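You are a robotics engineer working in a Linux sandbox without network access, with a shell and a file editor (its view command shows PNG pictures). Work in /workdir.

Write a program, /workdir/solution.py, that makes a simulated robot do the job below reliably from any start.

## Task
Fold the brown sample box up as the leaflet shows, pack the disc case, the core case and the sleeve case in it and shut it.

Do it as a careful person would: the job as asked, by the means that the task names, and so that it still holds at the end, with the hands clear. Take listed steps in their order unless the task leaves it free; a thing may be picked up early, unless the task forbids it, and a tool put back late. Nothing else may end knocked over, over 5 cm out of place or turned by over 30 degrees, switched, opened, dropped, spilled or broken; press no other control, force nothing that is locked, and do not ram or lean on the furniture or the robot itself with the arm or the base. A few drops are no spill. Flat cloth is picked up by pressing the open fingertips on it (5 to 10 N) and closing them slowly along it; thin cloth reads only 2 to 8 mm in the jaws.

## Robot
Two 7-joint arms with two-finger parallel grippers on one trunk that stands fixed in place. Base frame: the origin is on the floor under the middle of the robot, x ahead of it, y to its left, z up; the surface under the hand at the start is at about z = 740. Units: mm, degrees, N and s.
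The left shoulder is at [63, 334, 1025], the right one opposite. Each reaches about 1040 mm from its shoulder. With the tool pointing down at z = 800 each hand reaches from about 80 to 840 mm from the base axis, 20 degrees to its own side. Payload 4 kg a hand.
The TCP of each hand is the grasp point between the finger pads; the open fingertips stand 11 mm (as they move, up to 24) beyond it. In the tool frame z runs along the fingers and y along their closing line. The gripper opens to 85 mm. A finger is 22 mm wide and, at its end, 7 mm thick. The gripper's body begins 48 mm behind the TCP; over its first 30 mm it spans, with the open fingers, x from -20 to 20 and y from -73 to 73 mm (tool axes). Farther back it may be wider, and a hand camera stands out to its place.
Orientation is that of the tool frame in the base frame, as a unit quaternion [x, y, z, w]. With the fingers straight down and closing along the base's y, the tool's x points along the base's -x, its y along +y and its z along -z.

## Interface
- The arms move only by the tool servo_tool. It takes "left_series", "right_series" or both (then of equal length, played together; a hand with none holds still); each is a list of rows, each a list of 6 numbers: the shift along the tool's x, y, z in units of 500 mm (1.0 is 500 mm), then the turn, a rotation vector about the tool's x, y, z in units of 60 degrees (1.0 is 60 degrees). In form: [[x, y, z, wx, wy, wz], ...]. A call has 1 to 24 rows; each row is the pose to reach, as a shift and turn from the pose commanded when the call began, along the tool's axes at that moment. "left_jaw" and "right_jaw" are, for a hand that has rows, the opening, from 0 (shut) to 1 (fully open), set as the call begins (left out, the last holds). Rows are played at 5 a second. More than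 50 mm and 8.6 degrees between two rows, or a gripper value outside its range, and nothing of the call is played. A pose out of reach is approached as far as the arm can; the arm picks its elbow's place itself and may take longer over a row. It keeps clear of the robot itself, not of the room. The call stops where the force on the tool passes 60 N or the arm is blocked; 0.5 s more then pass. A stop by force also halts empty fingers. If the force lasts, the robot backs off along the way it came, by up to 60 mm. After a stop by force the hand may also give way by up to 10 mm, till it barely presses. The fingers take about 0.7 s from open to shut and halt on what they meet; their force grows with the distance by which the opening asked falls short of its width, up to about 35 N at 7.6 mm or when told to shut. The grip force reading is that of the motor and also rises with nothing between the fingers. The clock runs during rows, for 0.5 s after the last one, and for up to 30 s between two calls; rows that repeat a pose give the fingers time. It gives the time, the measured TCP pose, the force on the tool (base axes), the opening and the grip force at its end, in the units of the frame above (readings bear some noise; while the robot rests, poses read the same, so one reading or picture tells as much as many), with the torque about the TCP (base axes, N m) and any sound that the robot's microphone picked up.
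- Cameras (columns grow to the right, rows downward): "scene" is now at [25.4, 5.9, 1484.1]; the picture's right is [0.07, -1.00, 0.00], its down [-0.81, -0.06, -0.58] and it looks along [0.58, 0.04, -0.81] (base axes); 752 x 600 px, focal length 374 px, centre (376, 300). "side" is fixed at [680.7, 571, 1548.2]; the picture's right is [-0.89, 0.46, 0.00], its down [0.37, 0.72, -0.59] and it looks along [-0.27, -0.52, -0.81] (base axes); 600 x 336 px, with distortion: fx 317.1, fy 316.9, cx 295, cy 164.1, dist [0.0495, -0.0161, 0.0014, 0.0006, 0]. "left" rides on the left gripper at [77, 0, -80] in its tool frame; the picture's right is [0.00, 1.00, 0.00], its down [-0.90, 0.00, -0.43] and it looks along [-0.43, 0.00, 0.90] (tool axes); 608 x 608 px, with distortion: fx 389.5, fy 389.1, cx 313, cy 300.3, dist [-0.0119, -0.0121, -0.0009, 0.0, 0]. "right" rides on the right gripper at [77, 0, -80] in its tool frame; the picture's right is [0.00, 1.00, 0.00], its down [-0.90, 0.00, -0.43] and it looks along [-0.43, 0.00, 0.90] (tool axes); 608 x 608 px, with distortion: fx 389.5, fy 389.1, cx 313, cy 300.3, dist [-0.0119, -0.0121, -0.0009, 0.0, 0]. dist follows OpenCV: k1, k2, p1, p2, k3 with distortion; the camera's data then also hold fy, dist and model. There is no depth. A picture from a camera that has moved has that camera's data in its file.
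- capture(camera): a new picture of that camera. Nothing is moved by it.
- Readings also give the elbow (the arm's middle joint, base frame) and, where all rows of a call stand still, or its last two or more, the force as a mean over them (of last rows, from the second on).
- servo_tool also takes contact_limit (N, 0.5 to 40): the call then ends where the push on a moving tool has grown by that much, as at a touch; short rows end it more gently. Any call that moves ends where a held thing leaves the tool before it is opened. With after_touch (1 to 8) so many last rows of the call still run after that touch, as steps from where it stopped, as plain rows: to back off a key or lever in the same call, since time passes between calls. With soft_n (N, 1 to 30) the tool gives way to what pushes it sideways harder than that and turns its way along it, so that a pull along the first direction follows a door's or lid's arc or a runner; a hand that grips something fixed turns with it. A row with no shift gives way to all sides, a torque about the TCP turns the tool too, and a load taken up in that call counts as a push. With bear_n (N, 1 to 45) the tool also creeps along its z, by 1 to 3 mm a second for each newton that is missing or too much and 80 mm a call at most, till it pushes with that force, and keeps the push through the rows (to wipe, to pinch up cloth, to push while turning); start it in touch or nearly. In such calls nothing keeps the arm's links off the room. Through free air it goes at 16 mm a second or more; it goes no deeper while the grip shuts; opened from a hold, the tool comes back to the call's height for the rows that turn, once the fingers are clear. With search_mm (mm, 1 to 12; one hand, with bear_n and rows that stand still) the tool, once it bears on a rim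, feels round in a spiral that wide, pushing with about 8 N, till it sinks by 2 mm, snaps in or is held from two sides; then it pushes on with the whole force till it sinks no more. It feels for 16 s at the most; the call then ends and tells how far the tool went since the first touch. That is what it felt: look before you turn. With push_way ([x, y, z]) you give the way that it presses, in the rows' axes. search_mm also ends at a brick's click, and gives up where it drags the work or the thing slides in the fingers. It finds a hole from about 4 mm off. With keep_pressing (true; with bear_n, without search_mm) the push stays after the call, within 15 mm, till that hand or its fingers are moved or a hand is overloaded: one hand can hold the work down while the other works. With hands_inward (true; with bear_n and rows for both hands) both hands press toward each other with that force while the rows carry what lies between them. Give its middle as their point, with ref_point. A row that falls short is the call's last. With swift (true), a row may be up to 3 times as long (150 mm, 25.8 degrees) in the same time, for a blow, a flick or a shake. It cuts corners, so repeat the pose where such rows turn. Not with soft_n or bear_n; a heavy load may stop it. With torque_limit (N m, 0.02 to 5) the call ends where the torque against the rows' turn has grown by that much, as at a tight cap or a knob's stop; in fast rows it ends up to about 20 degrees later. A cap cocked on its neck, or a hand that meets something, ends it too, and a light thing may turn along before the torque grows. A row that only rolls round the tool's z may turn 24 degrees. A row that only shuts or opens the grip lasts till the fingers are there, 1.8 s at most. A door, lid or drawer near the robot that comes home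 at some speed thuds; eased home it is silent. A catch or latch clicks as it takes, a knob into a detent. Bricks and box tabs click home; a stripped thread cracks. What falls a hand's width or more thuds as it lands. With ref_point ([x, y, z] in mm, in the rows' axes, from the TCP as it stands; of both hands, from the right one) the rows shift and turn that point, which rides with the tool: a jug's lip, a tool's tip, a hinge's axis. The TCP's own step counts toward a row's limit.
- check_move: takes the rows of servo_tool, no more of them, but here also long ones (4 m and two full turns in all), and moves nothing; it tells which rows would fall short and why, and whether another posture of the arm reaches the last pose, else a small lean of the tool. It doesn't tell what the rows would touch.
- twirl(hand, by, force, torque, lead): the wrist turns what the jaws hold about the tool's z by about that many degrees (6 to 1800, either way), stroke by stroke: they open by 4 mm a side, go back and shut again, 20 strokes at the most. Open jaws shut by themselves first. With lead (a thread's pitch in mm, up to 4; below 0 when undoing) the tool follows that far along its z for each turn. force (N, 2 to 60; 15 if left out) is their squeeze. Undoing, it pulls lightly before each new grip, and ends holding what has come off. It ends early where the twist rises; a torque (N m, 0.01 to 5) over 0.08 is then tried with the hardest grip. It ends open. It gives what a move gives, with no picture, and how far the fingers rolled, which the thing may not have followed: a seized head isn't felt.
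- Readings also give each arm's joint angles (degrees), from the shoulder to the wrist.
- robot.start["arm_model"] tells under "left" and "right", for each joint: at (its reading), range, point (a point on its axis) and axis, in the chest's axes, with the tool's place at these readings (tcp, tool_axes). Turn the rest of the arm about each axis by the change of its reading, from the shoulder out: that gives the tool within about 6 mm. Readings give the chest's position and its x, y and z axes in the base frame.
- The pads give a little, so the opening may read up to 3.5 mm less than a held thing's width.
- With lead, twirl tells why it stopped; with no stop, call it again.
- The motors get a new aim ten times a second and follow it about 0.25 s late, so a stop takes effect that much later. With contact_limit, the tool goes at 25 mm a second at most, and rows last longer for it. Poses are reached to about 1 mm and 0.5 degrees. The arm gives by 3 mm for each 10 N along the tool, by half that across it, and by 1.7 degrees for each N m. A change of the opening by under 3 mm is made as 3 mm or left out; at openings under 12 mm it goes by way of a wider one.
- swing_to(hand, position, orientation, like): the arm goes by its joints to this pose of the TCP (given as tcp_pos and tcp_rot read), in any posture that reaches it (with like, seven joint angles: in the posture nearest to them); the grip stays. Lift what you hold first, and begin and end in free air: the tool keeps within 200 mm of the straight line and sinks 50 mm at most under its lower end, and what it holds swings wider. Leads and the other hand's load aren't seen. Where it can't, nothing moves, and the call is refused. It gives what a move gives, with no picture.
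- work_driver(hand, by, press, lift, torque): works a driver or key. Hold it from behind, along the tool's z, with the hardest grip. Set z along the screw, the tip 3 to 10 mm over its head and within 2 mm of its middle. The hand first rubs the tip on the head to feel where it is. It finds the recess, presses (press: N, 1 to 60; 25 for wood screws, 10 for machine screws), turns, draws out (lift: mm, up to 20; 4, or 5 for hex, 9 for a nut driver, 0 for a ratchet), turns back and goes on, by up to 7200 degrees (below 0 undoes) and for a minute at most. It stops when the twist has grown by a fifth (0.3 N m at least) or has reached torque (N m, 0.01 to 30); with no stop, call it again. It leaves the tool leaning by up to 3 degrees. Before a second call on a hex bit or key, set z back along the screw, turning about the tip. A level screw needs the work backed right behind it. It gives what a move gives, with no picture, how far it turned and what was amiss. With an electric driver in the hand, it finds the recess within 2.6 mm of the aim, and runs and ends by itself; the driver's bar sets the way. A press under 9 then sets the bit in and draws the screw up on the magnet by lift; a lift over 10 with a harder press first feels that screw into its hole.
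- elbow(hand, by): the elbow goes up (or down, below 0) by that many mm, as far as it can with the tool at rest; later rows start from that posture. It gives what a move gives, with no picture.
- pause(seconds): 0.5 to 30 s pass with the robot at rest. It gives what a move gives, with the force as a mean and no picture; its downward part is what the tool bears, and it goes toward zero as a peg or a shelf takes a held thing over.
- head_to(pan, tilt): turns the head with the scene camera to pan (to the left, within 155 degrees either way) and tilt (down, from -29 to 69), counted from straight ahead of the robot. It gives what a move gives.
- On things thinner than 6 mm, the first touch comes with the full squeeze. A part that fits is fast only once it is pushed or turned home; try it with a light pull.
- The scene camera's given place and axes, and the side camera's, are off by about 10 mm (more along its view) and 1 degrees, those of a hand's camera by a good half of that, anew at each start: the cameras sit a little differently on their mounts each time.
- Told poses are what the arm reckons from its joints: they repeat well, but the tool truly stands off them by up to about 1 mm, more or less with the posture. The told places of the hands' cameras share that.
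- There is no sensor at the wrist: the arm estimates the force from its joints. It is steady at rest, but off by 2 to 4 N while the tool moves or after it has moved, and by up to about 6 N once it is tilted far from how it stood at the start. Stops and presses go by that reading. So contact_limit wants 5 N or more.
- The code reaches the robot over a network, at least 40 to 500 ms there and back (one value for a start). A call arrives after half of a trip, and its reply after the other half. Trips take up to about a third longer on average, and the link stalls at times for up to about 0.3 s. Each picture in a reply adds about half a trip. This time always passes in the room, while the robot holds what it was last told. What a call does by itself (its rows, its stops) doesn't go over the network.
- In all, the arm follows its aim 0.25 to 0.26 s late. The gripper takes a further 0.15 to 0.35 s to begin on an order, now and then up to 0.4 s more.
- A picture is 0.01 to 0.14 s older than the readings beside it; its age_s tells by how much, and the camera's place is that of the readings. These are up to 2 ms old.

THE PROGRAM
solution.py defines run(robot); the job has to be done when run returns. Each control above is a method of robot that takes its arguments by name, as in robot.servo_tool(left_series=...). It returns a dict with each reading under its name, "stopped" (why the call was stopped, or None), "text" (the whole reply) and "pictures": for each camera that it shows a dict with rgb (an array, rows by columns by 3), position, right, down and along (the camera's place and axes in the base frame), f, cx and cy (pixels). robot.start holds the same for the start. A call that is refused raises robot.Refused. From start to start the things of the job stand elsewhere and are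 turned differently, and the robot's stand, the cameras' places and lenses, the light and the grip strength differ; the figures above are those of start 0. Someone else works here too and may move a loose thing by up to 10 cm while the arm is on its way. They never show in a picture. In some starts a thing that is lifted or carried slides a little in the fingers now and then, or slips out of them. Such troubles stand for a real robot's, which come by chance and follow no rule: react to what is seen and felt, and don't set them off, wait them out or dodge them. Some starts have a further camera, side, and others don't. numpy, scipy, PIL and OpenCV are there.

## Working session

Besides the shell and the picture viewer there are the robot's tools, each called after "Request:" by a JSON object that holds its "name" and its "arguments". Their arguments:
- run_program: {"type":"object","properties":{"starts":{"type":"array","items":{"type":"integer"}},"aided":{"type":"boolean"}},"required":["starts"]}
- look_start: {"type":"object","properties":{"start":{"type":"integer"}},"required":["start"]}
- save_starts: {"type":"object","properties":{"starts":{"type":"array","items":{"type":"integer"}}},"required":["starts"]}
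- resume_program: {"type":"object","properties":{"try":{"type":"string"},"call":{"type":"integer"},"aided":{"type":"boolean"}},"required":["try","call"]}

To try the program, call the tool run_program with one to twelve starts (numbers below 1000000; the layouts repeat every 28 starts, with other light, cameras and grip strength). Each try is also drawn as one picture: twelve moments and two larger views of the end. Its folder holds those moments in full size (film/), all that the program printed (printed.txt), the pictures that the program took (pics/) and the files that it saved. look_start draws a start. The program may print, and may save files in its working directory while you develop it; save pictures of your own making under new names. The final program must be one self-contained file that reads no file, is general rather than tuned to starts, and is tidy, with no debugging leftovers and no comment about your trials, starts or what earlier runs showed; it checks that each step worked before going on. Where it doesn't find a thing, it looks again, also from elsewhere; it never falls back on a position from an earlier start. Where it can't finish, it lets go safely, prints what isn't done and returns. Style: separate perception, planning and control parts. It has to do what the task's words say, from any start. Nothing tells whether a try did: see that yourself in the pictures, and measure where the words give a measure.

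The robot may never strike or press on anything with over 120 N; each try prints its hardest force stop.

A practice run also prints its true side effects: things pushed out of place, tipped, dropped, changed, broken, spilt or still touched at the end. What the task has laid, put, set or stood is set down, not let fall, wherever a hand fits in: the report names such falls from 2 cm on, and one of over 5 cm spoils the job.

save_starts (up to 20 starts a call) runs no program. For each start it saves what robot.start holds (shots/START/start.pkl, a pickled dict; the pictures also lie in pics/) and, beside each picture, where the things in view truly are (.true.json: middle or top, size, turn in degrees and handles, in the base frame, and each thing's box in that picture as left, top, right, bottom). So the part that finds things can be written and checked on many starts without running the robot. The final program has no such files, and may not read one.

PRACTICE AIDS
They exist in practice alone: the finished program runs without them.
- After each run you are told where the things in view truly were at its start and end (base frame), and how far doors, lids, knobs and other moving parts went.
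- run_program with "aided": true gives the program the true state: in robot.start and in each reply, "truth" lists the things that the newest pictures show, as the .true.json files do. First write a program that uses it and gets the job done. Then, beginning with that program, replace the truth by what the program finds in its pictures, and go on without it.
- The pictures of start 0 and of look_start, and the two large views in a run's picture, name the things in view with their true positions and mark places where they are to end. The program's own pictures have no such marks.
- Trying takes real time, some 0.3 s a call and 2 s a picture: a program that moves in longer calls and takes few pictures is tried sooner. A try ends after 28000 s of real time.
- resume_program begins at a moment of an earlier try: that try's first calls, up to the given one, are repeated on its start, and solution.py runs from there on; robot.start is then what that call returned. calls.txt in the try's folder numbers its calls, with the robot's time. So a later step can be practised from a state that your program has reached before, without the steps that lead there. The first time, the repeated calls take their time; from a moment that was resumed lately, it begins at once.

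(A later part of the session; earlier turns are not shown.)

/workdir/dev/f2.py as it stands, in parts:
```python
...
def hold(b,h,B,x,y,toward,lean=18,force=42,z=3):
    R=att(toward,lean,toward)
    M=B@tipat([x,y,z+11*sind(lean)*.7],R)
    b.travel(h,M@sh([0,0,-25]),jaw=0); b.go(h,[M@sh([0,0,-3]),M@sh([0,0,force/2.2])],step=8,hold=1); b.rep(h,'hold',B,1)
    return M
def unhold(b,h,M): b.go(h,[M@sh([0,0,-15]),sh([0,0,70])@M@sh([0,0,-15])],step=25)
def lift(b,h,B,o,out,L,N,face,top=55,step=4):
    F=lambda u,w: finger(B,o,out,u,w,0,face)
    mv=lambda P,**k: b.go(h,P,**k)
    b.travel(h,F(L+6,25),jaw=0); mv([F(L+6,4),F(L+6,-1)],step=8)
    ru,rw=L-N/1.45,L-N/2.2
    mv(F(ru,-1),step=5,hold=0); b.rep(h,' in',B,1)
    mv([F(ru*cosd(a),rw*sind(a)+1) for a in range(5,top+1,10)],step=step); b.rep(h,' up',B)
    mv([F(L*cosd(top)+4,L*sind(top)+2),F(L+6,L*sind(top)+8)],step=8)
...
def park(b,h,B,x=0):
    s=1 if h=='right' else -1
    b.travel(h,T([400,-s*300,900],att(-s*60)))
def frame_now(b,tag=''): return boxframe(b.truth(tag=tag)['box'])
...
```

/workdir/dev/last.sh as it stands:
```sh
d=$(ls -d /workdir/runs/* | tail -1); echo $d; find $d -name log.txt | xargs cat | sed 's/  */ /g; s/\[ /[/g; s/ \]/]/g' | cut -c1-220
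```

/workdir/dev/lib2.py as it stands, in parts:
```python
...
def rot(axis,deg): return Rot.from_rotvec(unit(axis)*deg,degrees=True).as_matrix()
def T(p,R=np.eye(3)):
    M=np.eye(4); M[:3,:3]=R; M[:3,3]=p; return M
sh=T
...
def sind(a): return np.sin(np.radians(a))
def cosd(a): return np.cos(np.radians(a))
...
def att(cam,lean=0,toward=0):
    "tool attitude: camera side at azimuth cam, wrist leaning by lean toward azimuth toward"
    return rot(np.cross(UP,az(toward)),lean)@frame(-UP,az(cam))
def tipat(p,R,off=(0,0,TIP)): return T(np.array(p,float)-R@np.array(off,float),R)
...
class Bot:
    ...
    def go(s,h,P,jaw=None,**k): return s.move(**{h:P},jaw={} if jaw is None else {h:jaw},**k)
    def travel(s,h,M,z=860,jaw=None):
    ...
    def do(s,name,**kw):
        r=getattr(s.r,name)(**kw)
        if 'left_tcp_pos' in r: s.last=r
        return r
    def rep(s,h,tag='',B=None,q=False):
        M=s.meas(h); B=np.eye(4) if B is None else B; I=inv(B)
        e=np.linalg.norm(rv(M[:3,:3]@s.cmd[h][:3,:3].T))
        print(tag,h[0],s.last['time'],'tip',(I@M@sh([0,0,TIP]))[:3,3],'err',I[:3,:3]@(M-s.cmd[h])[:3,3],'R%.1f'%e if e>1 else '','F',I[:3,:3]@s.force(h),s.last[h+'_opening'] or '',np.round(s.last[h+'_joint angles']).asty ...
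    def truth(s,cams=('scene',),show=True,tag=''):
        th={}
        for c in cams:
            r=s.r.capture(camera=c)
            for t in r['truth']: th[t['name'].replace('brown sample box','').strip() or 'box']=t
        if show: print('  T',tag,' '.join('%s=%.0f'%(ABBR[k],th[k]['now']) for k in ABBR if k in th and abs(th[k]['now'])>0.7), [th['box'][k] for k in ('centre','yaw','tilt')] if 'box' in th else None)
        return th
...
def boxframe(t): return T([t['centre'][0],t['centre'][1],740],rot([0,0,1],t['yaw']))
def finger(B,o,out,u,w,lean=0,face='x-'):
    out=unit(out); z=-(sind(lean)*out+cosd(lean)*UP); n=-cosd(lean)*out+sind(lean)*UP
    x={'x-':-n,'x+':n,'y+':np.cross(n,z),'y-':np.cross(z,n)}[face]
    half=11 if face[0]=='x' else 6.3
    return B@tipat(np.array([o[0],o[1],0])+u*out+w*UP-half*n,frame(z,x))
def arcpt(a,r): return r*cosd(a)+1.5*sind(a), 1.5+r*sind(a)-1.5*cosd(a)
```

View /workdir/runs/026_start21/film.png

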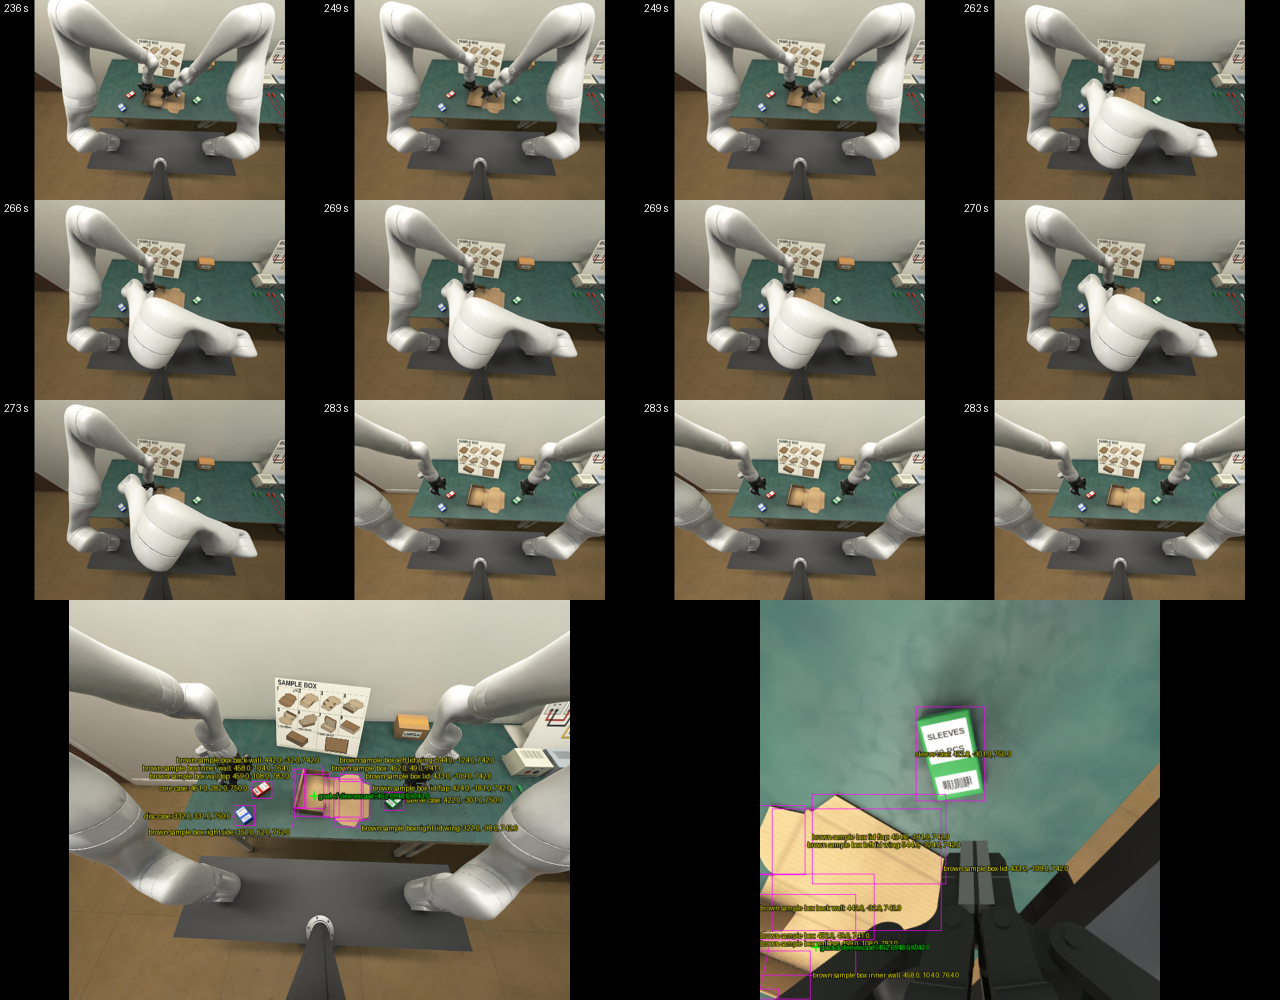

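```bash
cd /workdir; cat > dev/g2.py <<'E'
def flatten(b,h,B,o,out,L,face,top=170,dwell=0,lo=20):
    F=lambda u,w: finger(B,o,out,u,w,0,face)
    def P(a):
        u,w=arcpt(a,L)
        if a<90: return F(u,max(w-11,1.5))
        return F(*arcpt(a,L-11))
    b.go(h,[F(L+6,2)]+[P(a) for a in list(range(lo,top,10))+[top]],step=8,hold=1)
    if dwell: b.do('pause',seconds=dwell)
    b.rep(h,' top %d'%top,B); b.truth()
    b.go(h,[P(a) for a in range(top-15,59,-15)]+[F(L*.5+8,60)],step=12)
def wings(b):
    B=frame_now(b)
    M=hold(b,'left',B,-40,170,200)
    lift(b,'right',B,[97,170],X,32,20,'x+'); flatten(b,'right',B,[97,170],X,32,'x+',top=180,dwell=5)
    park(b,'right',B); unhold(b,'left',M); park(b,'left',B)
    B=frame_now(b)
    M=hold(b,'right',B,40,170,30)
    lift(b,'left',B,[-97,170],-X,32,20,'x-'); flatten(b,'left',B,[-97,170],-X,32,'x-',top=180,dwell=5)
    park(b,'left',B); unhold(b,'right',M); park(b,'right',B)
def flap(b):
    B=frame_now(b)
    M=hold(b,'left',B,0,125,270,25,48)
    lift(b,'right',B,[0,215.7],Y,32,30,'x-'); b.truth(); flatten(b,'right',B,[0,215.7],Y,32,'x-',top=180,dwell=5)
    park(b,'right',B); unhold(b,'left',M); park(b,'left',B); b.truth()
E
(cat dev/lib2.py dev/f2.py dev/g2.py; echo "STAGES=(wings,flap)") > solution.py
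```

```text
(no output)
```

Request:
{"name": "resume_program", "arguments": {"try": "026_start21", "call": 101, "aided": true}}

```text
start 21: the program ran to its end; ended at 431 s after 49 calls; force stops 0; side effects: none; picture: runs/027_start21/film.png
truly, at the start (base frame, mm): brown sample box middle [445.0, 47.0, 741.0], turned 173.0 degrees; disc case middle [332.0, 331.0, 750.0], turned -46.0 degrees; brown sample box inside top [445.0, 45.0, 743.0], turned 173.0 degrees; core case middle [461.0, 282.0, 750.0], turned -136.0 degrees; sleeve case middle [422.0, -301.0, 750.0], turned -139.0 degrees; brown sample box left lid wing middle [535.0, -128.0, 741.0], turned to 0.0 degrees (shut 90.0, open 0.0); brown sample box left back ear middle [556.0, -50.0, 741.0], turned to 0.0 degrees (shut 90.0, open 0.0); brown sample box lid middle [425.0, -111.0, 741.0], turned to -0.0 degrees (shut 90.0, open 0.0); brown sample box lid flap middle [415.0, -183.0, 741.0], turned to 0.0 degrees (shut 90.0, open 0.0); brown sample box back wall middle [435.0, -35.0, 741.0], turned to -0.0 degrees (shut 90.0, open 0.0); brown sample box inner wall middle [462.0, 175.0, 741.0], turned to 0.0 degrees (shut 90.0, open 0.0); brown sample box left side middle [566.0, 31.0, 741.0], turned to 0.0 degrees (shut 90.0, open 0.0); brown sample box wall top middle [459.0, 152.0, 741.0], turned to -0.0 degrees (shut 90.0, open 0.0); brown sample box front wall middle [456.0, 128.0, 741.0], turned to -0.0 degrees (shut 90.0, open 0.0); brown sample box left front ear middle [577.0, 114.0, 741.0], turned to -0.0 degrees (shut 90.0, open 0.0); brown sample box right lid wing middle [313.0, -99.0, 741.0], turned to 0.0 degrees (shut 90.0, open 0.0)
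truly, at the end (base frame, mm): brown sample box middle [455.0, 47.0, 742.0], turned 174.0 degrees; disc case middle [332.0, 331.0, 750.0], turned -46.0 degrees; brown sample box inside top [455.0, 45.0, 743.0], turned 174.0 degrees; core case middle [461.0, 282.0, 750.0], turned -136.0 degrees; sleeve case middle [422.0, -301.0, 750.0], turned -139.0 degrees; brown sample box lid flap middle [432.0, -164.0, 757.0], turned to 102.1 degrees (shut 90.0, open 0.0); brown sample box wall top middle [462.0, 105.0, 783.0], turned to 79.9 degrees (shut 90.0, open 0.0); brown sample box front wall middle [462.0, 108.0, 762.0], turned to 89.4 degrees (shut 90.0, open 0.0); brown sample box lid middle [437.0, -111.0, 742.0], turned to 0.2 degrees (shut 90.0, open 0.0); brown sample box inner wall middle [461.0, 101.0, 764.0], turned to 98.9 degrees (shut 90.0, open 0.0); brown sample box right lid wing middle [344.0, -103.0, 756.0], turned to 102.0 degrees (shut 90.0, open 0.0); brown sample box left lid wing middle [548.0, -126.0, 743.0], turned to 4.9 degrees (shut 90.0, open 0.0); brown sample box left front ear middle [538.0, 96.0, 763.0], turned to 89.5 degrees (shut 90.0, open 0.0); brown sample box right side middle [354.0, 58.0, 762.0], turned to 88.5 degrees (shut 90.0, open 0.0); brown sample box back wall middle [446.0, -35.0, 742.0], turned to -0.2 degrees (shut 90.0, open 0.0); brown sample box right back ear middle [370.0, -5.0, 763.0], turned to 81.8 degrees (shut 90.0, open 0.0)
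truly, parts that move: brown sample box left lid wing turns from 90 (shut) to 0 (open) degrees: 0 at the start, 0 to 9.1 on the way, 4.9 at the end; brown sample box left back ear turns from 90 (shut) to 0 (open) degrees: 0 at the start, 0 to 81.4 on the way, 81.3 at the end; brown sample box lid turns from 90 (shut) to 0 (open) degrees: -0 at the start, -0 to 0.2 on the way, 0.2 at the end; brown sample box lid flap turns from 90 (shut) to 0 (open) degrees: 0 at the start, 0 to 172 on the way, 102.1 at the end; brown sample box back wall turns from 90 (shut) to 0 (open) degrees: -0 at the start, -0.2 to -0 on the way, -0.2 at the end; brown sample box inner wall turns from 90 (shut) to 0 (open) degrees: 0 at the start, 0 to 122.4 on the way, 98.9 at the end; brown sample box left side turns from 90 (shut) to 0 (open) degrees: 0 at the start, 0 to 88.6 on the way, 88.5 at the end; brown sample box wall top turns from 90 (shut) to 0 (open) degrees: -0 at the start, -0 to 82.6 on the way, 79.9 at the end
```

```bash
/workdir/dev/last.sh
```

```text
/workdir/runs/027_start21
 T RS=89 RF=90 LF=90 FW=89 TOP=80 IN=99 [[452.0, 49.0, 741.0], 173.0, 0]
hold l 291.0 tip [-41.1 170.2 5.3] err [-6.3 -2. 18.1] F [0.8 -9.1 24.] [39 66 -3 50 -12 74 -50]
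 in r 297.3 tip [138.5 171.8 0.] err [11.7 1.7 1.] R1.5 F [19.9 -2.3 6.6] [48 34 7 128 -15 19 -34]
 up r 299.5 tip [130.3 172.9 21.] err [11.3 2.7 1.2] R1.5 F [17.6 1.6 8.3] 
!! hand gap 2 t 301.4
 top 180 r 312.9 tip [85.7 169.9 5.2] err [-1.2 -0.1 2.2] F [0.1 0.6 5.] 
 T RS=89 LS=89 RF=90 LF=90 RB=82 LB=81 IN=99 RW=172 [[453.0, 47.0, 742.0], 174.0, 0]
!! hand gap 3 t 312.9
 T RS=89 RF=90 LF=90 FW=89 TOP=80 IN=99 RW=102 [[453.0, 47.0, 742.0], 174.0, 0]
hold r 340.3 tip [39.4 169.5 5.3] err [4.4 2.4 18.1] F [14.8 9.3 48.9] [50 36 20 135 51 -10 117]
 in l 349.1 tip [-139.6 169.6 5.7] err [-12.6 -0.8 6.7] R2.0 F [-16.9 3.8 -1.6] [42 67 -1 43 1 68 -37]
 up l 351.2 tip [-118.9 169.4 21.5] err [-0.4 -0.7 1.7] F [-1. -1. -2.] 
 top 180 l 364.6 tip [-87.2 169.9 4.6] err [-0.2 -0.2 1.6] F [0.9 -0.6 0.] 
 T RS=88 LS=88 RF=90 LF=90 RB=82 LB=81 IN=99 RW=102 LW=5 [[454.0, 48.0, 742.0], 174.0, 0]
== wings 386.6
 T RS=88 RF=90 LF=90 FW=89 TOP=80 IN=99 RW=102 LW=5 [[455.0, 48.0, 742.0], 174.0, 0]
hold l 394.6 tip [-3.7 129.4 6.4] err [-3.6 -4.8 19.9] F [7.6 -16. 32.6] [33 47 -2 99 -46 29 -78]
 in r 401.1 tip [0.6 259.9 0.3] err [0.5 21.1 1.3] R2.3 F [1.6 36.3 9.8] [42 41 32 118 -36 32 -81]
 up r 403.2 tip [0.3 252.6 20.5] err [0.3 18.7 4.5] R1.9 F [4.2 33.1 18.5] 
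 T RS=88 LS=88 RB=82 LB=81 TOP=80 IN=99 FLAP=21 RW=102 LW=5 [[455.0, 48.0, 742.0], 174.0, 0]
!! hand gap 4 t 405.4
 top 180 r 417.5 tip [-0.1 206.4 5.7] err [-0.1 0.7 2.7] F [0.6 2.9 5.1] 
 T RS=88 LS=88 RB=82 LB=81 TOP=80 IN=99 FLAP=172 RW=102 LW=5 [[455.0, 47.0, 742.0], 174.0, 0]
!! hand gap 8 t 417.5
 T RS=88 RF=90 LF=90 FW=89 TOP=80 IN=99 FLAP=102 RW=102 LW=5 [[455.0, 47.0, 742.0], 174.0, 0]
== flap 430.3
```

```bash
cd /workdir; tail -1 runs/027_start21/calls.txt
cat > dev/g3.py <<'E'
def lift(b,h,B,o,out,L,N,face,top=55,step=4,dz=0):
    F=lambda u,w: finger(B,o,out,u,w,0,face)
    mv=lambda P,**k: b.go(h,P,**k)
    b.travel(h,F(L+6,25),jaw=0); mv([F(L+6,4),F(L+6,-1),F(L,-2)],step=8)
    ru,rw=L-N/1.45,L-N/2.2
    mv(F(ru,-1+dz),step=5,hold=0); b.rep(h,' in',B,1)
    mv([F(ru*cosd(a),rw*sind(a)+1+dz) for a in range(5,top+1,10)],step=step); b.rep(h,' up',B)
    mv([F(L*cosd(top)+4,L*sind(top)+2),F(L+6,L*sind(top)+8)],step=8)
def wing2(b):
    B=frame_now(b)
    M=hold(b,'right',B,30,170,30,25,35)
    lift(b,'left',B,[-97,170],-X,32,20,'x-',dz=-7); flatten(b,'left',B,[-97,170],-X,32,'x-',top=180,dwell=5)
    park(b,'left',B); unhold(b,'right',M); park(b,'right',B)
def lid(b):
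    B=frame_now(b); h='right'
    M=hold(b,'left',B,0,-20,270,20,25)
    F=lambda u,w: finger(B,[0,61.7],Y,u,w,0,'x-')
    L=155.5
    b.travel(h,F(L+8,45),jaw=0); b.go(h,[F(L+8,4),F(L+6,-1)],step=8); b.go(h,F(L-7,-1),step=4); b.rep(h,' in',B,1)
    for A in (range(3,20,3),range(20,41,4),range(44,61,4)):
        b.go(h,[F((L-7)*cosd(a),(L-5)*sind(a)-6*a/60) for a in A],step=10); b.rep(h,' up',B); b.truth(('scene','right'))
    b.go(h,[F((L-11)*cosd(a),(L-11)*sind(a)) for a in range(65,101,5)],step=12); b.rep(h,' up',B); b.truth(('scene','left'))
    b.go(h,[F((L-11)*cosd(a),(L-11)*sind(a)) for a in range(95,30,-5)],step=12); b.go(h,F(L+10,150)); b.truth(('scene','left'))
E
(cat dev/lib2.py dev/f2.py dev/g2.py dev/g3.py; echo "STAGES=(wing2,lid)") > solution.py
```

```text
150 430.7 s capture
```

Request:
{"name": "resume_program", "arguments": {"try": "027_start21", "call": 150, "aided": true}}

```text
start 21: the program ran to its end; ended at 534 s after 40 calls; force stops 0; side effects: sam box is still touched; picture: runs/028_start21/film.png
truly, at the start (base frame, mm): brown sample box middle [445.0, 47.0, 741.0], turned 173.0 degrees; disc case middle [332.0, 331.0, 750.0], turned -46.0 degrees; brown sample box inside top [445.0, 45.0, 743.0], turned 173.0 degrees; core case middle [461.0, 282.0, 750.0], turned -136.0 degrees; sleeve case middle [422.0, -301.0, 750.0], turned -139.0 degrees; brown sample box left lid wing middle [535.0, -128.0, 741.0], turned to 0.0 degrees (shut 90.0, open 0.0); brown sample box left back ear middle [556.0, -50.0, 741.0], turned to 0.0 degrees (shut 90.0, open 0.0); brown sample box lid middle [425.0, -111.0, 741.0], turned to -0.0 degrees (shut 90.0, open 0.0); brown sample box lid flap middle [415.0, -183.0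, 741.0], turned to 0.0 degrees (shut 90.0, open 0.0); brown sample box back wall middle [435.0, -35.0, 741.0], turned to -0.0 degrees (shut 90.0, open 0.0); brown sample box inner wall middle [462.0, 175.0, 741.0], turned to 0.0 degrees (shut 90.0, open 0.0); brown sample box left side middle [566.0, 31.0, 741.0], turned to 0.0 degrees (shut 90.0, open 0.0); brown sample box wall top middle [459.0, 152.0, 741.0], turned to -0.0 degrees (shut 90.0, open 0.0); brown sample box front wall middle [456.0, 128.0, 741.0], turned to -0.0 degrees (shut 90.0, open 0.0); brown sample box left front ear middle [577.0, 114.0, 741.0], turned to -0.0 degrees (shut 90.0, open 0.0); brown sample box right lid wing middle [313.0, -99.0, 741.0], turned to 0.0 degrees (shut 90.0, open 0.0)
truly, at the end (base frame, mm): brown sample box middle [458.0, 46.0, 741.0], turned 174.0 degrees; disc case middle [332.0, 331.0, 750.0], turned -46.0 degrees; brown sample box inside top [458.0, 45.0, 743.0], turned 174.0 degrees; core case middle [461.0, 282.0, 750.0], turned -136.0 degrees; sleeve case middle [422.0, -301.0, 750.0], turned -139.0 degrees; brown sample box inner wall middle [464.0, 101.0, 764.0], turned to 99.1 degrees (shut 90.0, open 0.0); brown sample box wall top middle [464.0, 104.0, 783.0], turned to 79.8 degrees (shut 90.0, open 0.0); brown sample box front wall middle [465.0, 108.0, 762.0], turned to 89.4 degrees (shut 90.0, open 0.0); brown sample box left side middle [559.0, 35.0, 762.0], turned to 88.4 degrees (shut 90.0, open 0.0); brown sample box right side middle [356.0, 57.0, 762.0], turned to 88.4 degrees (shut 90.0, open 0.0); brown sample box back wall middle [449.0, -36.0, 742.0], turned to 1.2 degrees (shut 90.0, open 0.0); brown sample box left back ear middle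 [530.0, -24.0, 762.0], turned to 81.3 degrees (shut 90.0, open 0.0); brown sample box right back ear middle [373.0, -6.0, 762.0], turned to 81.8 degrees (shut 90.0, open 0.0); brown sample box lid flap middle [435.0, -157.0, 785.0], turned to 102.0 degrees (shut 90.0, open 0.0); brown sample box lid middle [441.0, -110.0, 757.0], turned to 13.5 degrees (shut 90.0, open 0.0); brown sample box right lid wing middle [347.0, -99.0, 771.0], turned to 101.9 degrees (shut 90.0, open 0.0)
truly, parts that move: brown sample box left lid wing turns from 90 (shut) to 0 (open) degrees: 0 at the start, 0 to 170.7 on the way, 100.9 at the end; brown sample box left back ear turns from 90 (shut) to 0 (open) degrees: 0 at the start, 0 to 81.4 on the way, 81.3 at the end; brown sample box lid turns from 90 (shut) to 0 (open) degrees: -0 at the start, -0 to 38.6 on the way, 13.5 at the end; brown sample box lid flap turns from 90 (shut) to 0 (open) degrees: 0 at the start, 0 to 172 on the way, 102 at the end; brown sample box back wall turns from 90 (shut) to 0 (open) degrees: -0 at the start, -0.2 to 11.2 on the way, 1.2 at the end; brown sample box inner wall turns from 90 (shut) to 0 (open) degrees: 0 at the start, 0 to 99.1 on the way, 99.1 at the end; brown sample box left side turns from 90 (shut) to 0 (open) degrees: 0 at the start, 0 to 88.6 on the way, 88.4 at the end; brown sample box wall top turns from 90 (shut) to 0 (open) degrees: -0 at the start, -0 to 80.2 on the way, 79.8 at the end
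```

```bash
/workdir/dev/last.sh
```

```text
/workdir/runs/028_start21
 T RS=88 RB=82 LB=81 FW=89 TOP=80 IN=99 FLAP=102 RW=102 LW=5 [[455.0, 47.0, 742.0], 174.0, 0]
hold r 445.0 tip [31.2 170.7 6.6] err [6.8 3.9 14.9] F [16.3 10.6 43.3] [60 40 35 141 39 -26 127]
 in l 454.7 tip [-140.3 169.5 0.3] err [-13.3 -0.8 8.3] R2.0 F [-17.9 2. 2.5] [42 68 0 42 1 68 -37]
 up l 456.8 tip [-124.9 168.6 15.4] err [-6.1 -1.5 2.6] F [-6.7 -1.4 1.3] 
 top 180 l 470.4 tip [-88.3 170.3 5.7] err [-1.3 0.2 2.7] F [0.3 -1.6 4.2] 
 T RS=88 LS=88 RB=82 LB=81 TOP=80 IN=99 FLAP=102 RW=102 LW=171 [[456.0, 48.0, 742.0], 174.0, 0]
== wing2 492.6
 T RS=88 LS=88 RB=82 FW=89 TOP=80 IN=99 FLAP=102 RW=102 LW=101 [[456.0, 48.0, 742.0], 174.0, 0]
hold l 498.8 tip [-1.6 -19.9 6.] err [-1.4 -3.7 11.1] F [6.5 -9.9 23.2] [22 42 2 109 -43 31 -66]
 in r 505.5 tip [1.8 228.3 0.2] err [1.8 6.7 1.2] F [1.3 11.8 4.1] [45 42 32 116 -38 34 -83]
 up r 507.6 tip [1.4 220.7 45.1] err [1.4 6.3 0.4] R1.1 F [0.8 10.1 2.4] 
 T RS=88 LS=88 LB=81 FW=89 TOP=80 IN=99 BW=8 LID=12 FLAP=103 RW=102 LW=101 [[457.0, 47.0, 741.0], 174.0, 0]
 up r 512.0 tip [0.9 187.5 94.1] err [0.9 1. 1.4] F [-1. 4. 0.] 
 T RS=88 LS=88 RB=82 LB=81 FW=89 TOP=80 IN=99 BW=11 LID=39 FLAP=102 RW=102 [[457.0, 47.0, 741.0], 174.0, 0]
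 up r 516.2 tip [1.9 146.8 124.7] err [1.9 -0.3 0.4] F [0.4 2.1 0.3] 
 T RS=88 LS=88 RB=82 LB=81 FW=89 TOP=80 IN=99 BW=1 LID=13 FLAP=102 RW=102 [[457.0, 47.0, 741.0], 174.0, 0]
 up r 521.7 tip [2.1 47.1 142.6] err [2.1 -0.5 0.3] F [-0.3 0.5 0.3] 
 T RS=88 LS=88 RB=82 LB=81 FW=89 TOP=80 IN=99 BW=1 LID=13 RW=102 LW=101 [[457.0, 47.0, 741.0], 174.0, 0]
 T RS=88 LS=88 RB=82 LB=81 FW=89 TOP=80 IN=99 BW=1 LID=14 FLAP=102 RW=102 [[458.0, 46.0, 741.0], 174.0, 0]
== lid 533.0
```

```bash
cd /workdir; tail -2 runs/028_start21/calls.txt
cat > dev/g4.py <<'E'
def lidframe(B,bw,lid): return B@T([0,61.7,1.5],rot(X,bw))@T([0,40.9,0],rot(X,lid))
def back(b):
    B=frame_now(b); h='right'
    b.go('left',sh([0,0,15])@b.cmd['left']@sh([0,0,-15]))
    M=hold(b,'left',B,-55,0,200,15,25)
    G=lambda bw,lid: lidframe(B,bw,lid)@tipat([94,58,12],att(90,25,90))
    b.travel(h,G(1,13)@sh([0,0,-45]),jaw=26,z=900); b.go(h,G(1,13),step=12); b.go(h,G(1,13),jaw=0,hold=4); b.rep(h,' pinch',B,1); b.truth()
    b.go(h,[G(a,13*(1-a/90)) for a in range(5,46,5)],step=10); b.rep(h,' 45',B,1); b.truth()
    b.go(h,[G(a,13*(1-a/90)) for a in range(50,96,5)],step=10); b.do('pause',seconds=10); b.rep(h,' 95',B,1); b.truth()
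    b.go(h,[G(a,0) for a in range(90,54,-5)],step=10); b.go(h,G(55,0),jaw=26,hold=3); b.go(h,G(55,0)@sh([0,0,-50])); b.truth()
    unhold(b,'left',M); b.truth()
def shut(b):
    th=b.truth(); B=boxframe(th['box']); h='right'; bw0=th['back wall']['now']
    M=B@tipat([-103,-15,44.5],att(180,25,180))
    b.travel('left',sh([0,0,30])@M,jaw=0); b.go('left',[sh([0,0,4])@M,sh([0,0,-9])@M],step=5,hold=1); b.rep('left','hold',B,1); b.truth()
    R=att(90)
    def P(bw,lid,r=100):
        q=(lidframe(np.eye(4),bw,lid)@[30,r,-1.5,1])[:3]
        if bw+lid<90:
            c=(lidframe(np.eye(4),bw,lid)@[30,114.6,-1.5,1])[:3]; q=np.array([30,c[1],c[2]-14])
        return B@tipat(q+[0,11,0],R)
    b.travel(h,sh(B[:3,1]*20)@P(bw0,0),jaw=0,z=950)
    b.go(h,[P(a,0) for a in np.linspace(bw0,90,8)]+[P(90,a) for a in range(5,41,5)],step=10); b.rep(h,' 40',B,1); b.truth(('scene','left'))
    b.go(h,[P(90,a) for a in range(45,66,5)],step=8); b.rep(h,' 65',B,1); b.truth(('scene','left'))
    b.go('left',[sh([0,0,8])@M,sh([0,0,8])@M@sh([0,0,-40])],step=10); b.truth(('scene','left'))
    for A in ((70,75),(80,85),(90,),(94,),(98,)):
        b.go(h,[P(90,a) for a in A],step=5,hold=1); b.rep(h,' %d'%A[-1],B); b.truth(('scene','left'))
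    b.go(h,sh([0,0,25])@b.cmd[h],step=5); b.truth(('scene','left')); b.go(h,sh([0,0,80])@b.cmd[h]); b.do('pause',seconds=5); b.truth(('scene','left','right'))
E
(cat dev/lib2.py dev/f2.py dev/g2.py dev/g3.py dev/g4.py; echo "STAGES=(back,shut)") > solution.py
```

```text
189 533.4 s capture
190 534.0 s capture
```

Request:
{"name": "resume_program", "arguments": {"try": "028_start21", "call": 190, "aided": true}}

```text
start 21: the program ran to its end; ended at 632 s after 57 calls; force stops 0; side effects: sam box lid is still touched; picture: runs/029_start21/film.png
truly, at the start (base frame, mm): brown sample box middle [445.0, 47.0, 741.0], turned 173.0 degrees; disc case middle [332.0, 331.0, 750.0], turned -46.0 degrees; brown sample box inside top [445.0, 45.0, 743.0], turned 173.0 degrees; core case middle [461.0, 282.0, 750.0], turned -136.0 degrees; sleeve case middle [422.0, -301.0, 750.0], turned -139.0 degrees; brown sample box left lid wing middle [535.0, -128.0, 741.0], turned to 0.0 degrees (shut 90.0, open 0.0); brown sample box left back ear middle [556.0, -50.0, 741.0], turned to 0.0 degrees (shut 90.0, open 0.0); brown sample box lid middle [425.0, -111.0, 741.0], turned to -0.0 degrees (shut 90.0, open 0.0); brown sample box lid flap middle [415.0, -183.0, 741.0], turned to 0.0 degrees (shut 90.0, open 0.0); brown sample box back wall middle [435.0, -35.0, 741.0], turned to -0.0 degrees (shut 90.0, open 0.0); brown sample box inner wall middle [462.0, 175.0, 741.0], turned to 0.0 degrees (shut 90.0, open 0.0); brown sample box left side middle [566.0, 31.0, 741.0], turned to 0.0 degrees (shut 90.0, open 0.0); brown sample box wall top middle [459.0, 152.0, 741.0], turned to -0.0 degrees (shut 90.0, open 0.0); brown sample box front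 wall middle [456.0, 128.0, 741.0], turned to -0.0 degrees (shut 90.0, open 0.0); brown sample box left front ear middle [577.0, 114.0, 741.0], turned to -0.0 degrees (shut 90.0, open 0.0); brown sample box right lid wing middle [313.0, -99.0, 741.0], turned to 0.0 degrees (shut 90.0, open 0.0)
truly, at the end (base frame, mm): brown sample box middle [461.0, 54.0, 752.0], turned 169.0 degrees; disc case middle [332.0, 331.0, 750.0], turned -46.0 degrees; brown sample box inside top [460.0, 53.0, 753.0], turned 169.0 degrees; core case middle [461.0, 282.0, 750.0], turned -136.0 degrees; sleeve case middle [422.0, -301.0, 750.0], turned -139.0 degrees; brown sample box left lid wing middle [553.0, 37.0, 815.0], turned to 100.8 degrees (shut 90.0, open 0.0); brown sample box lid flap middle [470.0, 101.0, 836.0], turned to 102.0 degrees (shut 90.0, open 0.0); brown sample box lid middle [459.0, 47.0, 827.0], turned to 60.8 degrees (shut 90.0, open 0.0); brown sample box left side middle [562.0, 37.0, 772.0], turned to 88.3 degrees (shut 90.0, open 0.0); brown sample box right lid wing middle [367.0, 75.0, 815.0], turned to 93.2 degrees (shut 90.0, open 0.0); brown sample box left back ear middle [527.0, -15.0, 782.0], turned to 88.9 degrees (shut 90.0, open 0.0); brown sample box wall top middle [474.0, 117.0, 783.0], turned to 79.6 degrees (shut 90.0, open 0.0); brown sample box inner wall middle [472.0, 111.0, 764.0], turned to 99.3 degrees (shut 90.0, open 0.0); brown sample box back wall middle [449.0, -4.0, 782.0], turned to 84.1 degrees (shut 90.0, open 0.0); brown sample box front wall middle [474.0, 117.0, 762.0], turned to 89.4 degrees (shut 90.0, open 0.0); brown sample box right side middle [361.0, 78.0, 772.0], turned to 88.4 degrees (shut 90.0, open 0.0)
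truly, parts that move: brown sample box left lid wing turns from 90 (shut) to 0 (open) degrees: 0 at the start, 0 to 170.7 on the way, 100.8 at the end; brown sample box left back ear turns from 90 (shut) to 0 (open) degrees: 0 at the start, 0 to 90.1 on the way, 88.9 at the end; brown sample box lid turns from 90 (shut) to 0 (open) degrees: -0 at the start, -0 to 73.5 on the way, 60.8 at the end; brown sample box lid flap turns from 90 (shut) to 0 (open) degrees: 0 at the start, 0 to 102.6 on the way, 102 at the end; brown sample box back wall turns from 90 (shut) to 0 (open) degrees: -0 at the start, -0.2 to 90.6 on the way, 84.1 at the end; brown sample box inner wall turns from 90 (shut) to 0 (open) degrees: 0 at the start, 0 to 99.3 on the way, 99.3 at the end; brown sample box left side turns from 90 (shut) to 0 (open) degrees: 0 at the start, 0 to 88.5 on the way, 88.3 at the end; brown sample box wall top turns from 90 (shut) to 0 (open) degrees: -0 at the start, -0 to 79.9 on the way, 79.6 at the end
```

```bash
/workdir/dev/last.sh
```

```text
/workdir/runs/029_start21
 T RS=88 LS=88 RB=82 LB=81 FW=89 TOP=80 IN=99 BW=1 LID=14 FLAP=102 RW=102 [[458.0, 46.0, 741.0], 174.0, 0]
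hold l 542.4 tip [-56.3 1.7 4.7] err [-3.7 0.6 10.8] F [4.2 -9.4 37.9] [26 56 0 72 -10 63 -35]
 pinch r 548.8 tip [97.6 156.2 28.] err [3.4 0.3 0.] F [3.8 1.8 1.7] 3.2 [49 32 25 129 -58 27 -71]
 T LS=88 RB=82 LB=81 FW=89 TOP=80 IN=99 BW=1 LID=14 FLAP=102 RW=90 LW=101 [[458.0, 46.0, 741.0], 174.0, 0]
 45 r 552.2 tip [95.9 120.6 82.3] err [1.8 2.9 -1.1] F [1.4 4.8 -3.4] 2.9 [82 52 51 91 -19 74 -125]
 T LS=88 RB=84 LB=84 FW=89 TOP=80 IN=99 BW=41 LID=12 FLAP=102 RW=91 LW=101 [[459.0, 45.0, 741.0], 174.0, 0]
!! 555.8 right hand out of reach, approached as far as the arm can: row 8 (row 8: joint 6 at its end (1 is at the shoulder); short by 4.0 mm and 3.0 degrees)
 95 r 566.8 tip [96.9 62.7 100.3] err [-0.2 -2.2 -0.1] F [6.3 5.7 -4.4] 2.9 [70 75 28 42 3 118 -144]
 T RS=88 LS=88 RB=87 LB=87 FW=89 TOP=80 IN=99 BW=65 LID=19 RW=87 LW=96 [[462.0, 49.0, 742.0], 171.0, 1]
!! 568.5 right hand out of reach, approached as far as the arm can: row 1 (row 1: joint 6 at its end (1 is at the shoulder); short by 8.0 mm and 3.0 degrees)
!! 572.0 right hand out of reach, approached as far as the arm can: row 1 (row 1: the arm would meet the other arm; short by 20.0 mm and 0.0 degrees)
 T RS=88 LS=88 RB=82 LB=82 FW=89 TOP=80 IN=99 BW=28 LID=18 FLAP=102 RW=93 [[462.0, 49.0, 741.0], 171.0, 0]
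 T LS=88 RB=82 LB=82 FW=89 TOP=80 IN=99 BW=28 LID=18 FLAP=102 RW=93 LW=96 [[462.0, 49.0, 741.0], 171.0, 0]
== back 574.5
 T LS=88 RB=82 LB=82 FW=89 TOP=80 IN=99 BW=28 LID=18 FLAP=102 RW=93 LW=96 [[462.0, 49.0, 741.0], 171.0, 0]
hold l 583.1 tip [-107.4 -12.7 41.5] err [-4.2 2.1 6.1] F [-2.6 -2.2 25.7] [20 76 -28 25 18 104 -23]
 T RS=88 LS=88 RB=82 LB=82 FW=89 TOP=80 IN=99 BW=28 LID=18 FLAP=102 RW=93 [[463.0, 49.0, 753.0], 171.0, 6]
 40 r 595.2 tip [29.9 9.4 120.5] err [-0. -0.2 0.5] F [-0.4 2.3 0.7] [60 39 26 84 -18 61 -130]
 T RS=88 LS=88 LF=90 RB=90 LB=90 TOP=80 IN=99 BW=91 LID=45 FLAP=102 RW=93 LW=96 [[462.0, 51.0, 754.0], 169.0, 7]
 65 r 600.5 tip [29.8 -17.5 86.6] err [-0.1 -0.2 0.6] F [-1. 2.4 0.8] [46 43 -2 81 2 56 -147]
 T RS=88 LS=88 LF=90 LB=90 FW=89 TOP=80 IN=99 LID=69 FLAP=102 RW=93 LW=104 [[461.0, 53.0, 750.0], 169.0, 5]
!! 605.2 left hand out of reach, approached as far as the arm can: row 7 (row 7: joint 6 at its end (1 is at the shoulder); short by 8.0 mm and 0.0 degrees)
 T RS=88 LS=88 LF=90 LB=90 FW=89 TOP=80 IN=99 BW=90 LID=63 FLAP=102 RW=93 LW=101 [[461.0, 53.0, 741.0], 169.0, 0]
 75 r 609.2 tip [29.2 -24.2 70.6] err [-0.7 -0.7 0.9] F [-0.8 0.8 1.9] 
 T RS=88 LS=88 LF=90 LB=90 FW=89 TOP=80 IN=99 BW=91 LID=73 FLAP=102 RW=93 LW=101 [[461.0, 53.0, 741.0], 169.0, 0]
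!! 611.6 right hand out of reach, approached as far as the arm can: row 1 (row 1: the arm would meet the other arm; short by 4.0 mm and 0.0 degrees)
 85 r 611.6 tip [29.3 -24.1 70.6] err [0. 0. 0.] F [-0.6 0.4 1.7] 
 T RS=88 LS=88 LF=90 LB=90 FW=89 TOP=80 IN=99 BW=91 LID=73 FLAP=102 RW=93 LW=101 [[460.0, 53.0, 741.0], 169.0, 0]
!! 614.0 right hand out of reach, approached as far as the arm can: row 1 (row 1: the arm would meet the other arm; short by 4.0 mm and 0.0 degrees)
 90 r 614.0 tip [29.3 -24.1 70.6] err [0. 0. 0.] F [-0.6 0.5 1.6] 
 T RS=88 LS=88 LB=90 FW=89 TOP=80 IN=99 BW=91 LID=73 FLAP=102 RW=93 LW=101 [[460.0, 53.0, 741.0], 169.0, 0]
!! 616.3 right hand out of reach, approached as far as the arm can: row 1 (row 1: the arm would meet the other arm; short by 5.0 mm and 0.0 degrees)
 94 r 616.3 tip [29.3 -24.1 70.6] err [0. 0. 0.] F [-0.6 0.5 1.7] 
 T RS=88 LS=88 LB=90 FW=89 TOP=80 IN=99 BW=91 LID=73 FLAP=102 RW=93 LW=101 [[460.0, 53.0, 741.0], 169.0, 0]
!! 618.6 right hand out of reach, approached as far as the arm can: row 1 (row 1: the arm would meet the other arm; short by 4.0 mm and 0.0 degrees)
 98 r 618.6 tip [29.3 -24.3 70.1] err [0. 0. 0.] F [-0.3 0.4 1.8] 
 T RS=88 LS=88 LF=90 LB=90 FW=89 TOP=80 IN=99 BW=91 LID=74 FLAP=102 RW=93 LW=101 [[460.0, 53.0, 741.0], 169.0, 0]
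 T RS=88 LS=88 LF=90 LB=89 FW=89 TOP=80 IN=99 BW=88 LID=63 FLAP=102 RW=93 LW=101 [[461.0, 53.0, 748.0], 169.0, 6]
!! 624.4 right hand out of reach, approached as far as the arm can: row 1 (row 1: the arm would meet the other arm; short by 29.0 mm and 0.0 degrees)
 T RS=88 LS=88 LB=89 FW=89 TOP=80 IN=99 BW=84 LID=61 FLAP=102 RW=93 LW=101 [[461.0, 54.0, 752.0], 169.0, 9]
== shut 630.4
```

```bash
cd /workdir; grep -n "57[3-6]\." runs/029_start21/calls.txt
cat > dev/g5.py <<'E'
def shut(b):
    th=b.truth(); B=boxframe(th['box']); h='right'; bw0=th['back wall']['now']
    M=B@tipat([0,-64,44],att(270,14,270))
    b.travel('left',sh([0,0,30])@M,jaw=0); b.go('left',[sh([0,0,4])@M,sh([0,0,-9])@M],step=5,hold=1); b.rep('left','hold',B,1); b.truth()
    R=att(90,10,90)
    def P(bw,lid,r=88):
        q=(lidframe(np.eye(4),bw,lid)@[0,r,-1.5,1])[:3]
        if bw+lid<95:
            c=(lidframe(np.eye(4),bw,lid)@[0,114.6,-1.5,1])[:3]; q=np.array([0,c[1]-3,c[2]-18])
        return B@tipat(q,R,(-11,0,TIP))
    b.travel(h,sh(B[:3,1]*20)@P(bw0,18),jaw=0,z=950)
    b.go(h,[P(a,18) for a in np.linspace(bw0,90,8)]+[P(90,a) for a in range(20,41,5)],step=10); b.rep(h,' 40',B,1); b.truth(('scene','left'))
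    b.go(h,[P(90,a) for a in range(45,61,5)],step=8); b.rep(h,' 60',B,1); b.truth(('scene','left'))
    b.go('left',[sh([0,0,8])@M,sh([0,0,30])@sh(-B[:3,1]*80)@M],step=10); b.truth(('scene','left'))
    for A in ((65,70,75),(80,85),(90,),(94,),(98,)):
        b.go(h,[P(90,a) for a in A],step=5,hold=1); b.rep(h,' %d'%A[-1],B); b.truth(('scene','left'))
    b.go(h,sh([0,0,25])@b.cmd[h],step=5); b.truth(('scene','left')); b.go(h,sh([0,0,80])@b.cmd[h]); b.do('pause',seconds=5); b.truth(('scene','left','right'))
E
(cat dev/lib2.py dev/f2.py dev/g2.py dev/g3.py dev/g4.py dev/g5.py; echo "STAGES=(shut,)") > solution.py
```

```text
208:208 574.5 s servo_tool
209:209 574.9 s capture
210:210 575.6 s capture
```

Request:
{"name": "resume_program", "arguments": {"try": "029_start21", "call": 209, "aided": true}}

```text
start 21: the program ran to its end; ended at 632 s after 38 calls; force stops 0; side effects: none; picture: runs/030_start21/film.png
truly, at the start (base frame, mm): brown sample box middle [445.0, 47.0, 741.0], turned 173.0 degrees; disc case middle [332.0, 331.0, 750.0], turned -46.0 degrees; brown sample box inside top [445.0, 45.0, 743.0], turned 173.0 degrees; core case middle [461.0, 282.0, 750.0], turned -136.0 degrees; sleeve case middle [422.0, -301.0, 750.0], turned -139.0 degrees; brown sample box left lid wing middle [535.0, -128.0, 741.0], turned to 0.0 degrees (shut 90.0, open 0.0); brown sample box left back ear middle [556.0, -50.0, 741.0], turned to 0.0 degrees (shut 90.0, open 0.0); brown sample box lid middle [425.0, -111.0, 741.0], turned to -0.0 degrees (shut 90.0, open 0.0); brown sample box lid flap middle [415.0, -183.0, 741.0], turned to 0.0 degrees (shut 90.0, open 0.0); brown sample box back wall middle [435.0, -35.0, 741.0],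 turned to -0.0 degrees (shut 90.0, open 0.0); brown sample box inner wall middle [462.0, 175.0, 741.0], turned to 0.0 degrees (shut 90.0, open 0.0); brown sample box left side middle [566.0, 31.0, 741.0], turned to 0.0 degrees (shut 90.0, open 0.0); brown sample box wall top middle [459.0, 152.0, 741.0], turned to -0.0 degrees (shut 90.0, open 0.0); brown sample box front wall middle [456.0, 128.0, 741.0], turned to -0.0 degrees (shut 90.0, open 0.0); brown sample box left front ear middle [577.0, 114.0, 741.0], turned to -0.0 degrees (shut 90.0, open 0.0); brown sample box right lid wing middle [313.0, -99.0, 741.0], turned to 0.0 degrees (shut 90.0, open 0.0)
truly, at the end (base frame, mm): brown sample box middle [463.0, 49.0, 741.0], turned 171.0 degrees; disc case middle [332.0, 331.0, 750.0], turned -46.0 degrees; brown sample box inside top [463.0, 47.0, 743.0], turned 171.0 degrees; core case middle [461.0, 282.0, 750.0], turned -136.0 degrees; sleeve case middle [422.0, -301.0, 750.0], turned -139.0 degrees; brown sample box lid flap middle [457.0, 9.0, 874.0], turned to 101.9 degrees (shut 90.0, open 0.0); brown sample box wall top middle [473.0, 107.0, 783.0], turned to 79.6 degrees (shut 90.0, open 0.0); brown sample box lid middle [452.0, -21.0, 828.0], turned to 55.0 degrees (shut 90.0, open 0.0); brown sample box front wall middle [473.0, 110.0, 762.0], turned to 89.4 degrees (shut 90.0, open 0.0); brown sample box inner wall middle [472.0, 103.0, 764.0], turned to 99.2 degrees (shut 90.0, open 0.0); brown sample box right lid wing middle [359.0, 10.0, 826.0], turned to 93.3 degrees (shut 90.0, open 0.0); brown sample box left lid wing middle [549.0, -21.0, 826.0], turned to 95.7 degrees (shut 90.0, open 0.0); brown sample box back wall middle [451.0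, -24.0, 758.0], turned to 51.7 degrees (shut 90.0, open 0.0); brown sample box right side middle [363.0, 66.0, 762.0], turned to 89.5 degrees (shut 90.0, open 0.0); brown sample box left side middle [564.0, 32.0, 762.0], turned to 89.5 degrees (shut 90.0, open 0.0); brown sample box right back ear middle [376.0, 3.0, 762.0], turned to 86.3 degrees (shut 90.0, open 0.0)
truly, parts that move: brown sample box left lid wing turns from 90 (shut) to 0 (open) degrees: 0 at the start, 0 to 100.8 on the way, 95.7 at the end; brown sample box left back ear turns from 90 (shut) to 0 (open) degrees: 0 at the start, 0 to 90 on the way, 90 at the end; brown sample box lid turns from 90 (shut) to 0 (open) degrees: -0 at the start, -0 to 93.2 on the way, 55 at the end; brown sample box lid flap turns from 90 (shut) to 0 (open) degrees: 0 at the start, 0 to 102.4 on the way, 101.9 at the end; brown sample box back wall turns from 90 (shut) to 0 (open) degrees: -0 at the start, -0 to 90.7 on the way, 51.7 at the end; brown sample box inner wall turns from 90 (shut) to 0 (open) degrees: 0 at the start, 0 to 99.2 on the way, 99.2 at the end; brown sample box left side turns from 90 (shut) to 0 (open) degrees: 0 at the start, 0 to 89.5 on the way, 89.5 at the end; brown sample box wall top turns from 90 (shut) to 0 (open) degrees: -0 at the start, -0 to 79.8 on the way, 79.6 at the end
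```

```bash
/workdir/dev/last.sh
```

```text
/workdir/runs/030_start21
 T LS=88 RB=82 LB=82 FW=89 TOP=80 IN=99 BW=28 LID=18 FLAP=102 RW=93 LW=96 [[462.0, 49.0, 741.0], 171.0, 0]
hold l 582.5 tip [-0.6 -63.3 42.9] err [-0.6 0.6 7.9] F [4.4 -3.3 16.6] [24 38 9 105 -32 40 -72]
 T RS=88 LS=88 RB=82 LB=82 FW=89 TOP=80 IN=99 BW=28 LID=18 FLAP=102 RW=93 [[462.0, 49.0, 741.0], 171.0, 0]
 40 r 595.5 tip [0.5 17.3 109.6] err [0.6 0.2 0.7] F [-1.5 1. 1.4] [25 37 -21 91 9 45 -146]
 T RS=88 LS=88 RB=90 FW=89 TOP=80 IN=99 BW=90 LID=39 FLAP=102 RW=93 LW=96 [[463.0, 49.0, 742.0], 171.0, 0]
!! hand gap 9 t 595.5
 60 r 598.5 tip [-0.2 -2.9 87.] err [0. 0. 1.2] F [-1.4 0.4 1.4] [28 41 -20 90 10 44 -148]
 T RS=88 LS=88 RB=90 FW=89 TOP=80 IN=99 BW=91 LID=59 FLAP=102 RW=93 LW=96 [[463.0, 49.0, 742.0], 171.0, 0]
!! hand gap 4 t 598.5
 T RS=88 RB=90 LB=90 FW=89 TOP=80 IN=99 BW=91 LID=59 FLAP=102 RW=93 LW=96 [[463.0, 49.0, 742.0], 171.0, 0]
 75 r 606.4 tip [-0.2 -11.8 65.6] err [0. 0.3 0.8] F [-0.2 0.4 2.] 
 T RS=88 RB=90 LB=90 FW=89 TOP=80 IN=99 BW=91 LID=73 FLAP=102 RW=93 LW=96 [[463.0, 49.0, 741.0], 171.0, 0]
 85 r 609.6 tip [-0.4 -14.7 51.5] err [-0.2 0.2 1.8] F [-1.2 1.7 2.6] 
 T RS=89 LS=89 RB=90 FW=89 TOP=80 IN=99 BW=91 LID=84 FLAP=102 RW=93 LW=96 [[463.0, 49.0, 741.0], 171.0, 0]
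 90 r 612.4 tip [-0.2 -15.3 44.7] err [-0.1 0.2 2.7] F [0.1 0.9 4.3] 
 T RS=89 LS=89 RB=90 FW=89 TOP=80 IN=99 BW=91 LID=91 FLAP=102 RW=93 LW=96 [[463.0, 49.0, 741.0], 171.0, 0]
 94 r 615.1 tip [-0.3 -15.3 40.9] err [-0.2 0.1 5.] F [0.7 2. 8.1] 
 T RS=90 LS=90 RB=90 FW=89 TOP=80 IN=99 BW=91 LID=93 FLAP=102 RW=93 LW=96 [[463.0, 49.0, 741.0], 171.0, 0]
 98 r 617.9 tip [-0.4 -15.4 40.6] err [-0.1 -0.6 10.8] F [2.9 4. 17.8] 
 T RS=90 LS=90 RB=90 FW=89 TOP=80 IN=99 BW=91 LID=93 FLAP=102 RW=93 LW=96 [[463.0, 49.0, 741.0], 171.0, 0]
 T RS=90 LS=90 RB=89 FW=89 TOP=80 IN=99 BW=88 LID=83 FLAP=102 RW=93 LW=96 [[463.0, 49.0, 741.0], 171.0, 0]
 T RS=90 LS=90 RB=86 FW=89 TOP=80 IN=99 BW=52 LID=55 FLAP=102 RW=93 LW=96 [[463.0, 49.0, 741.0], 171.0, 0]
== shut 629.6
```

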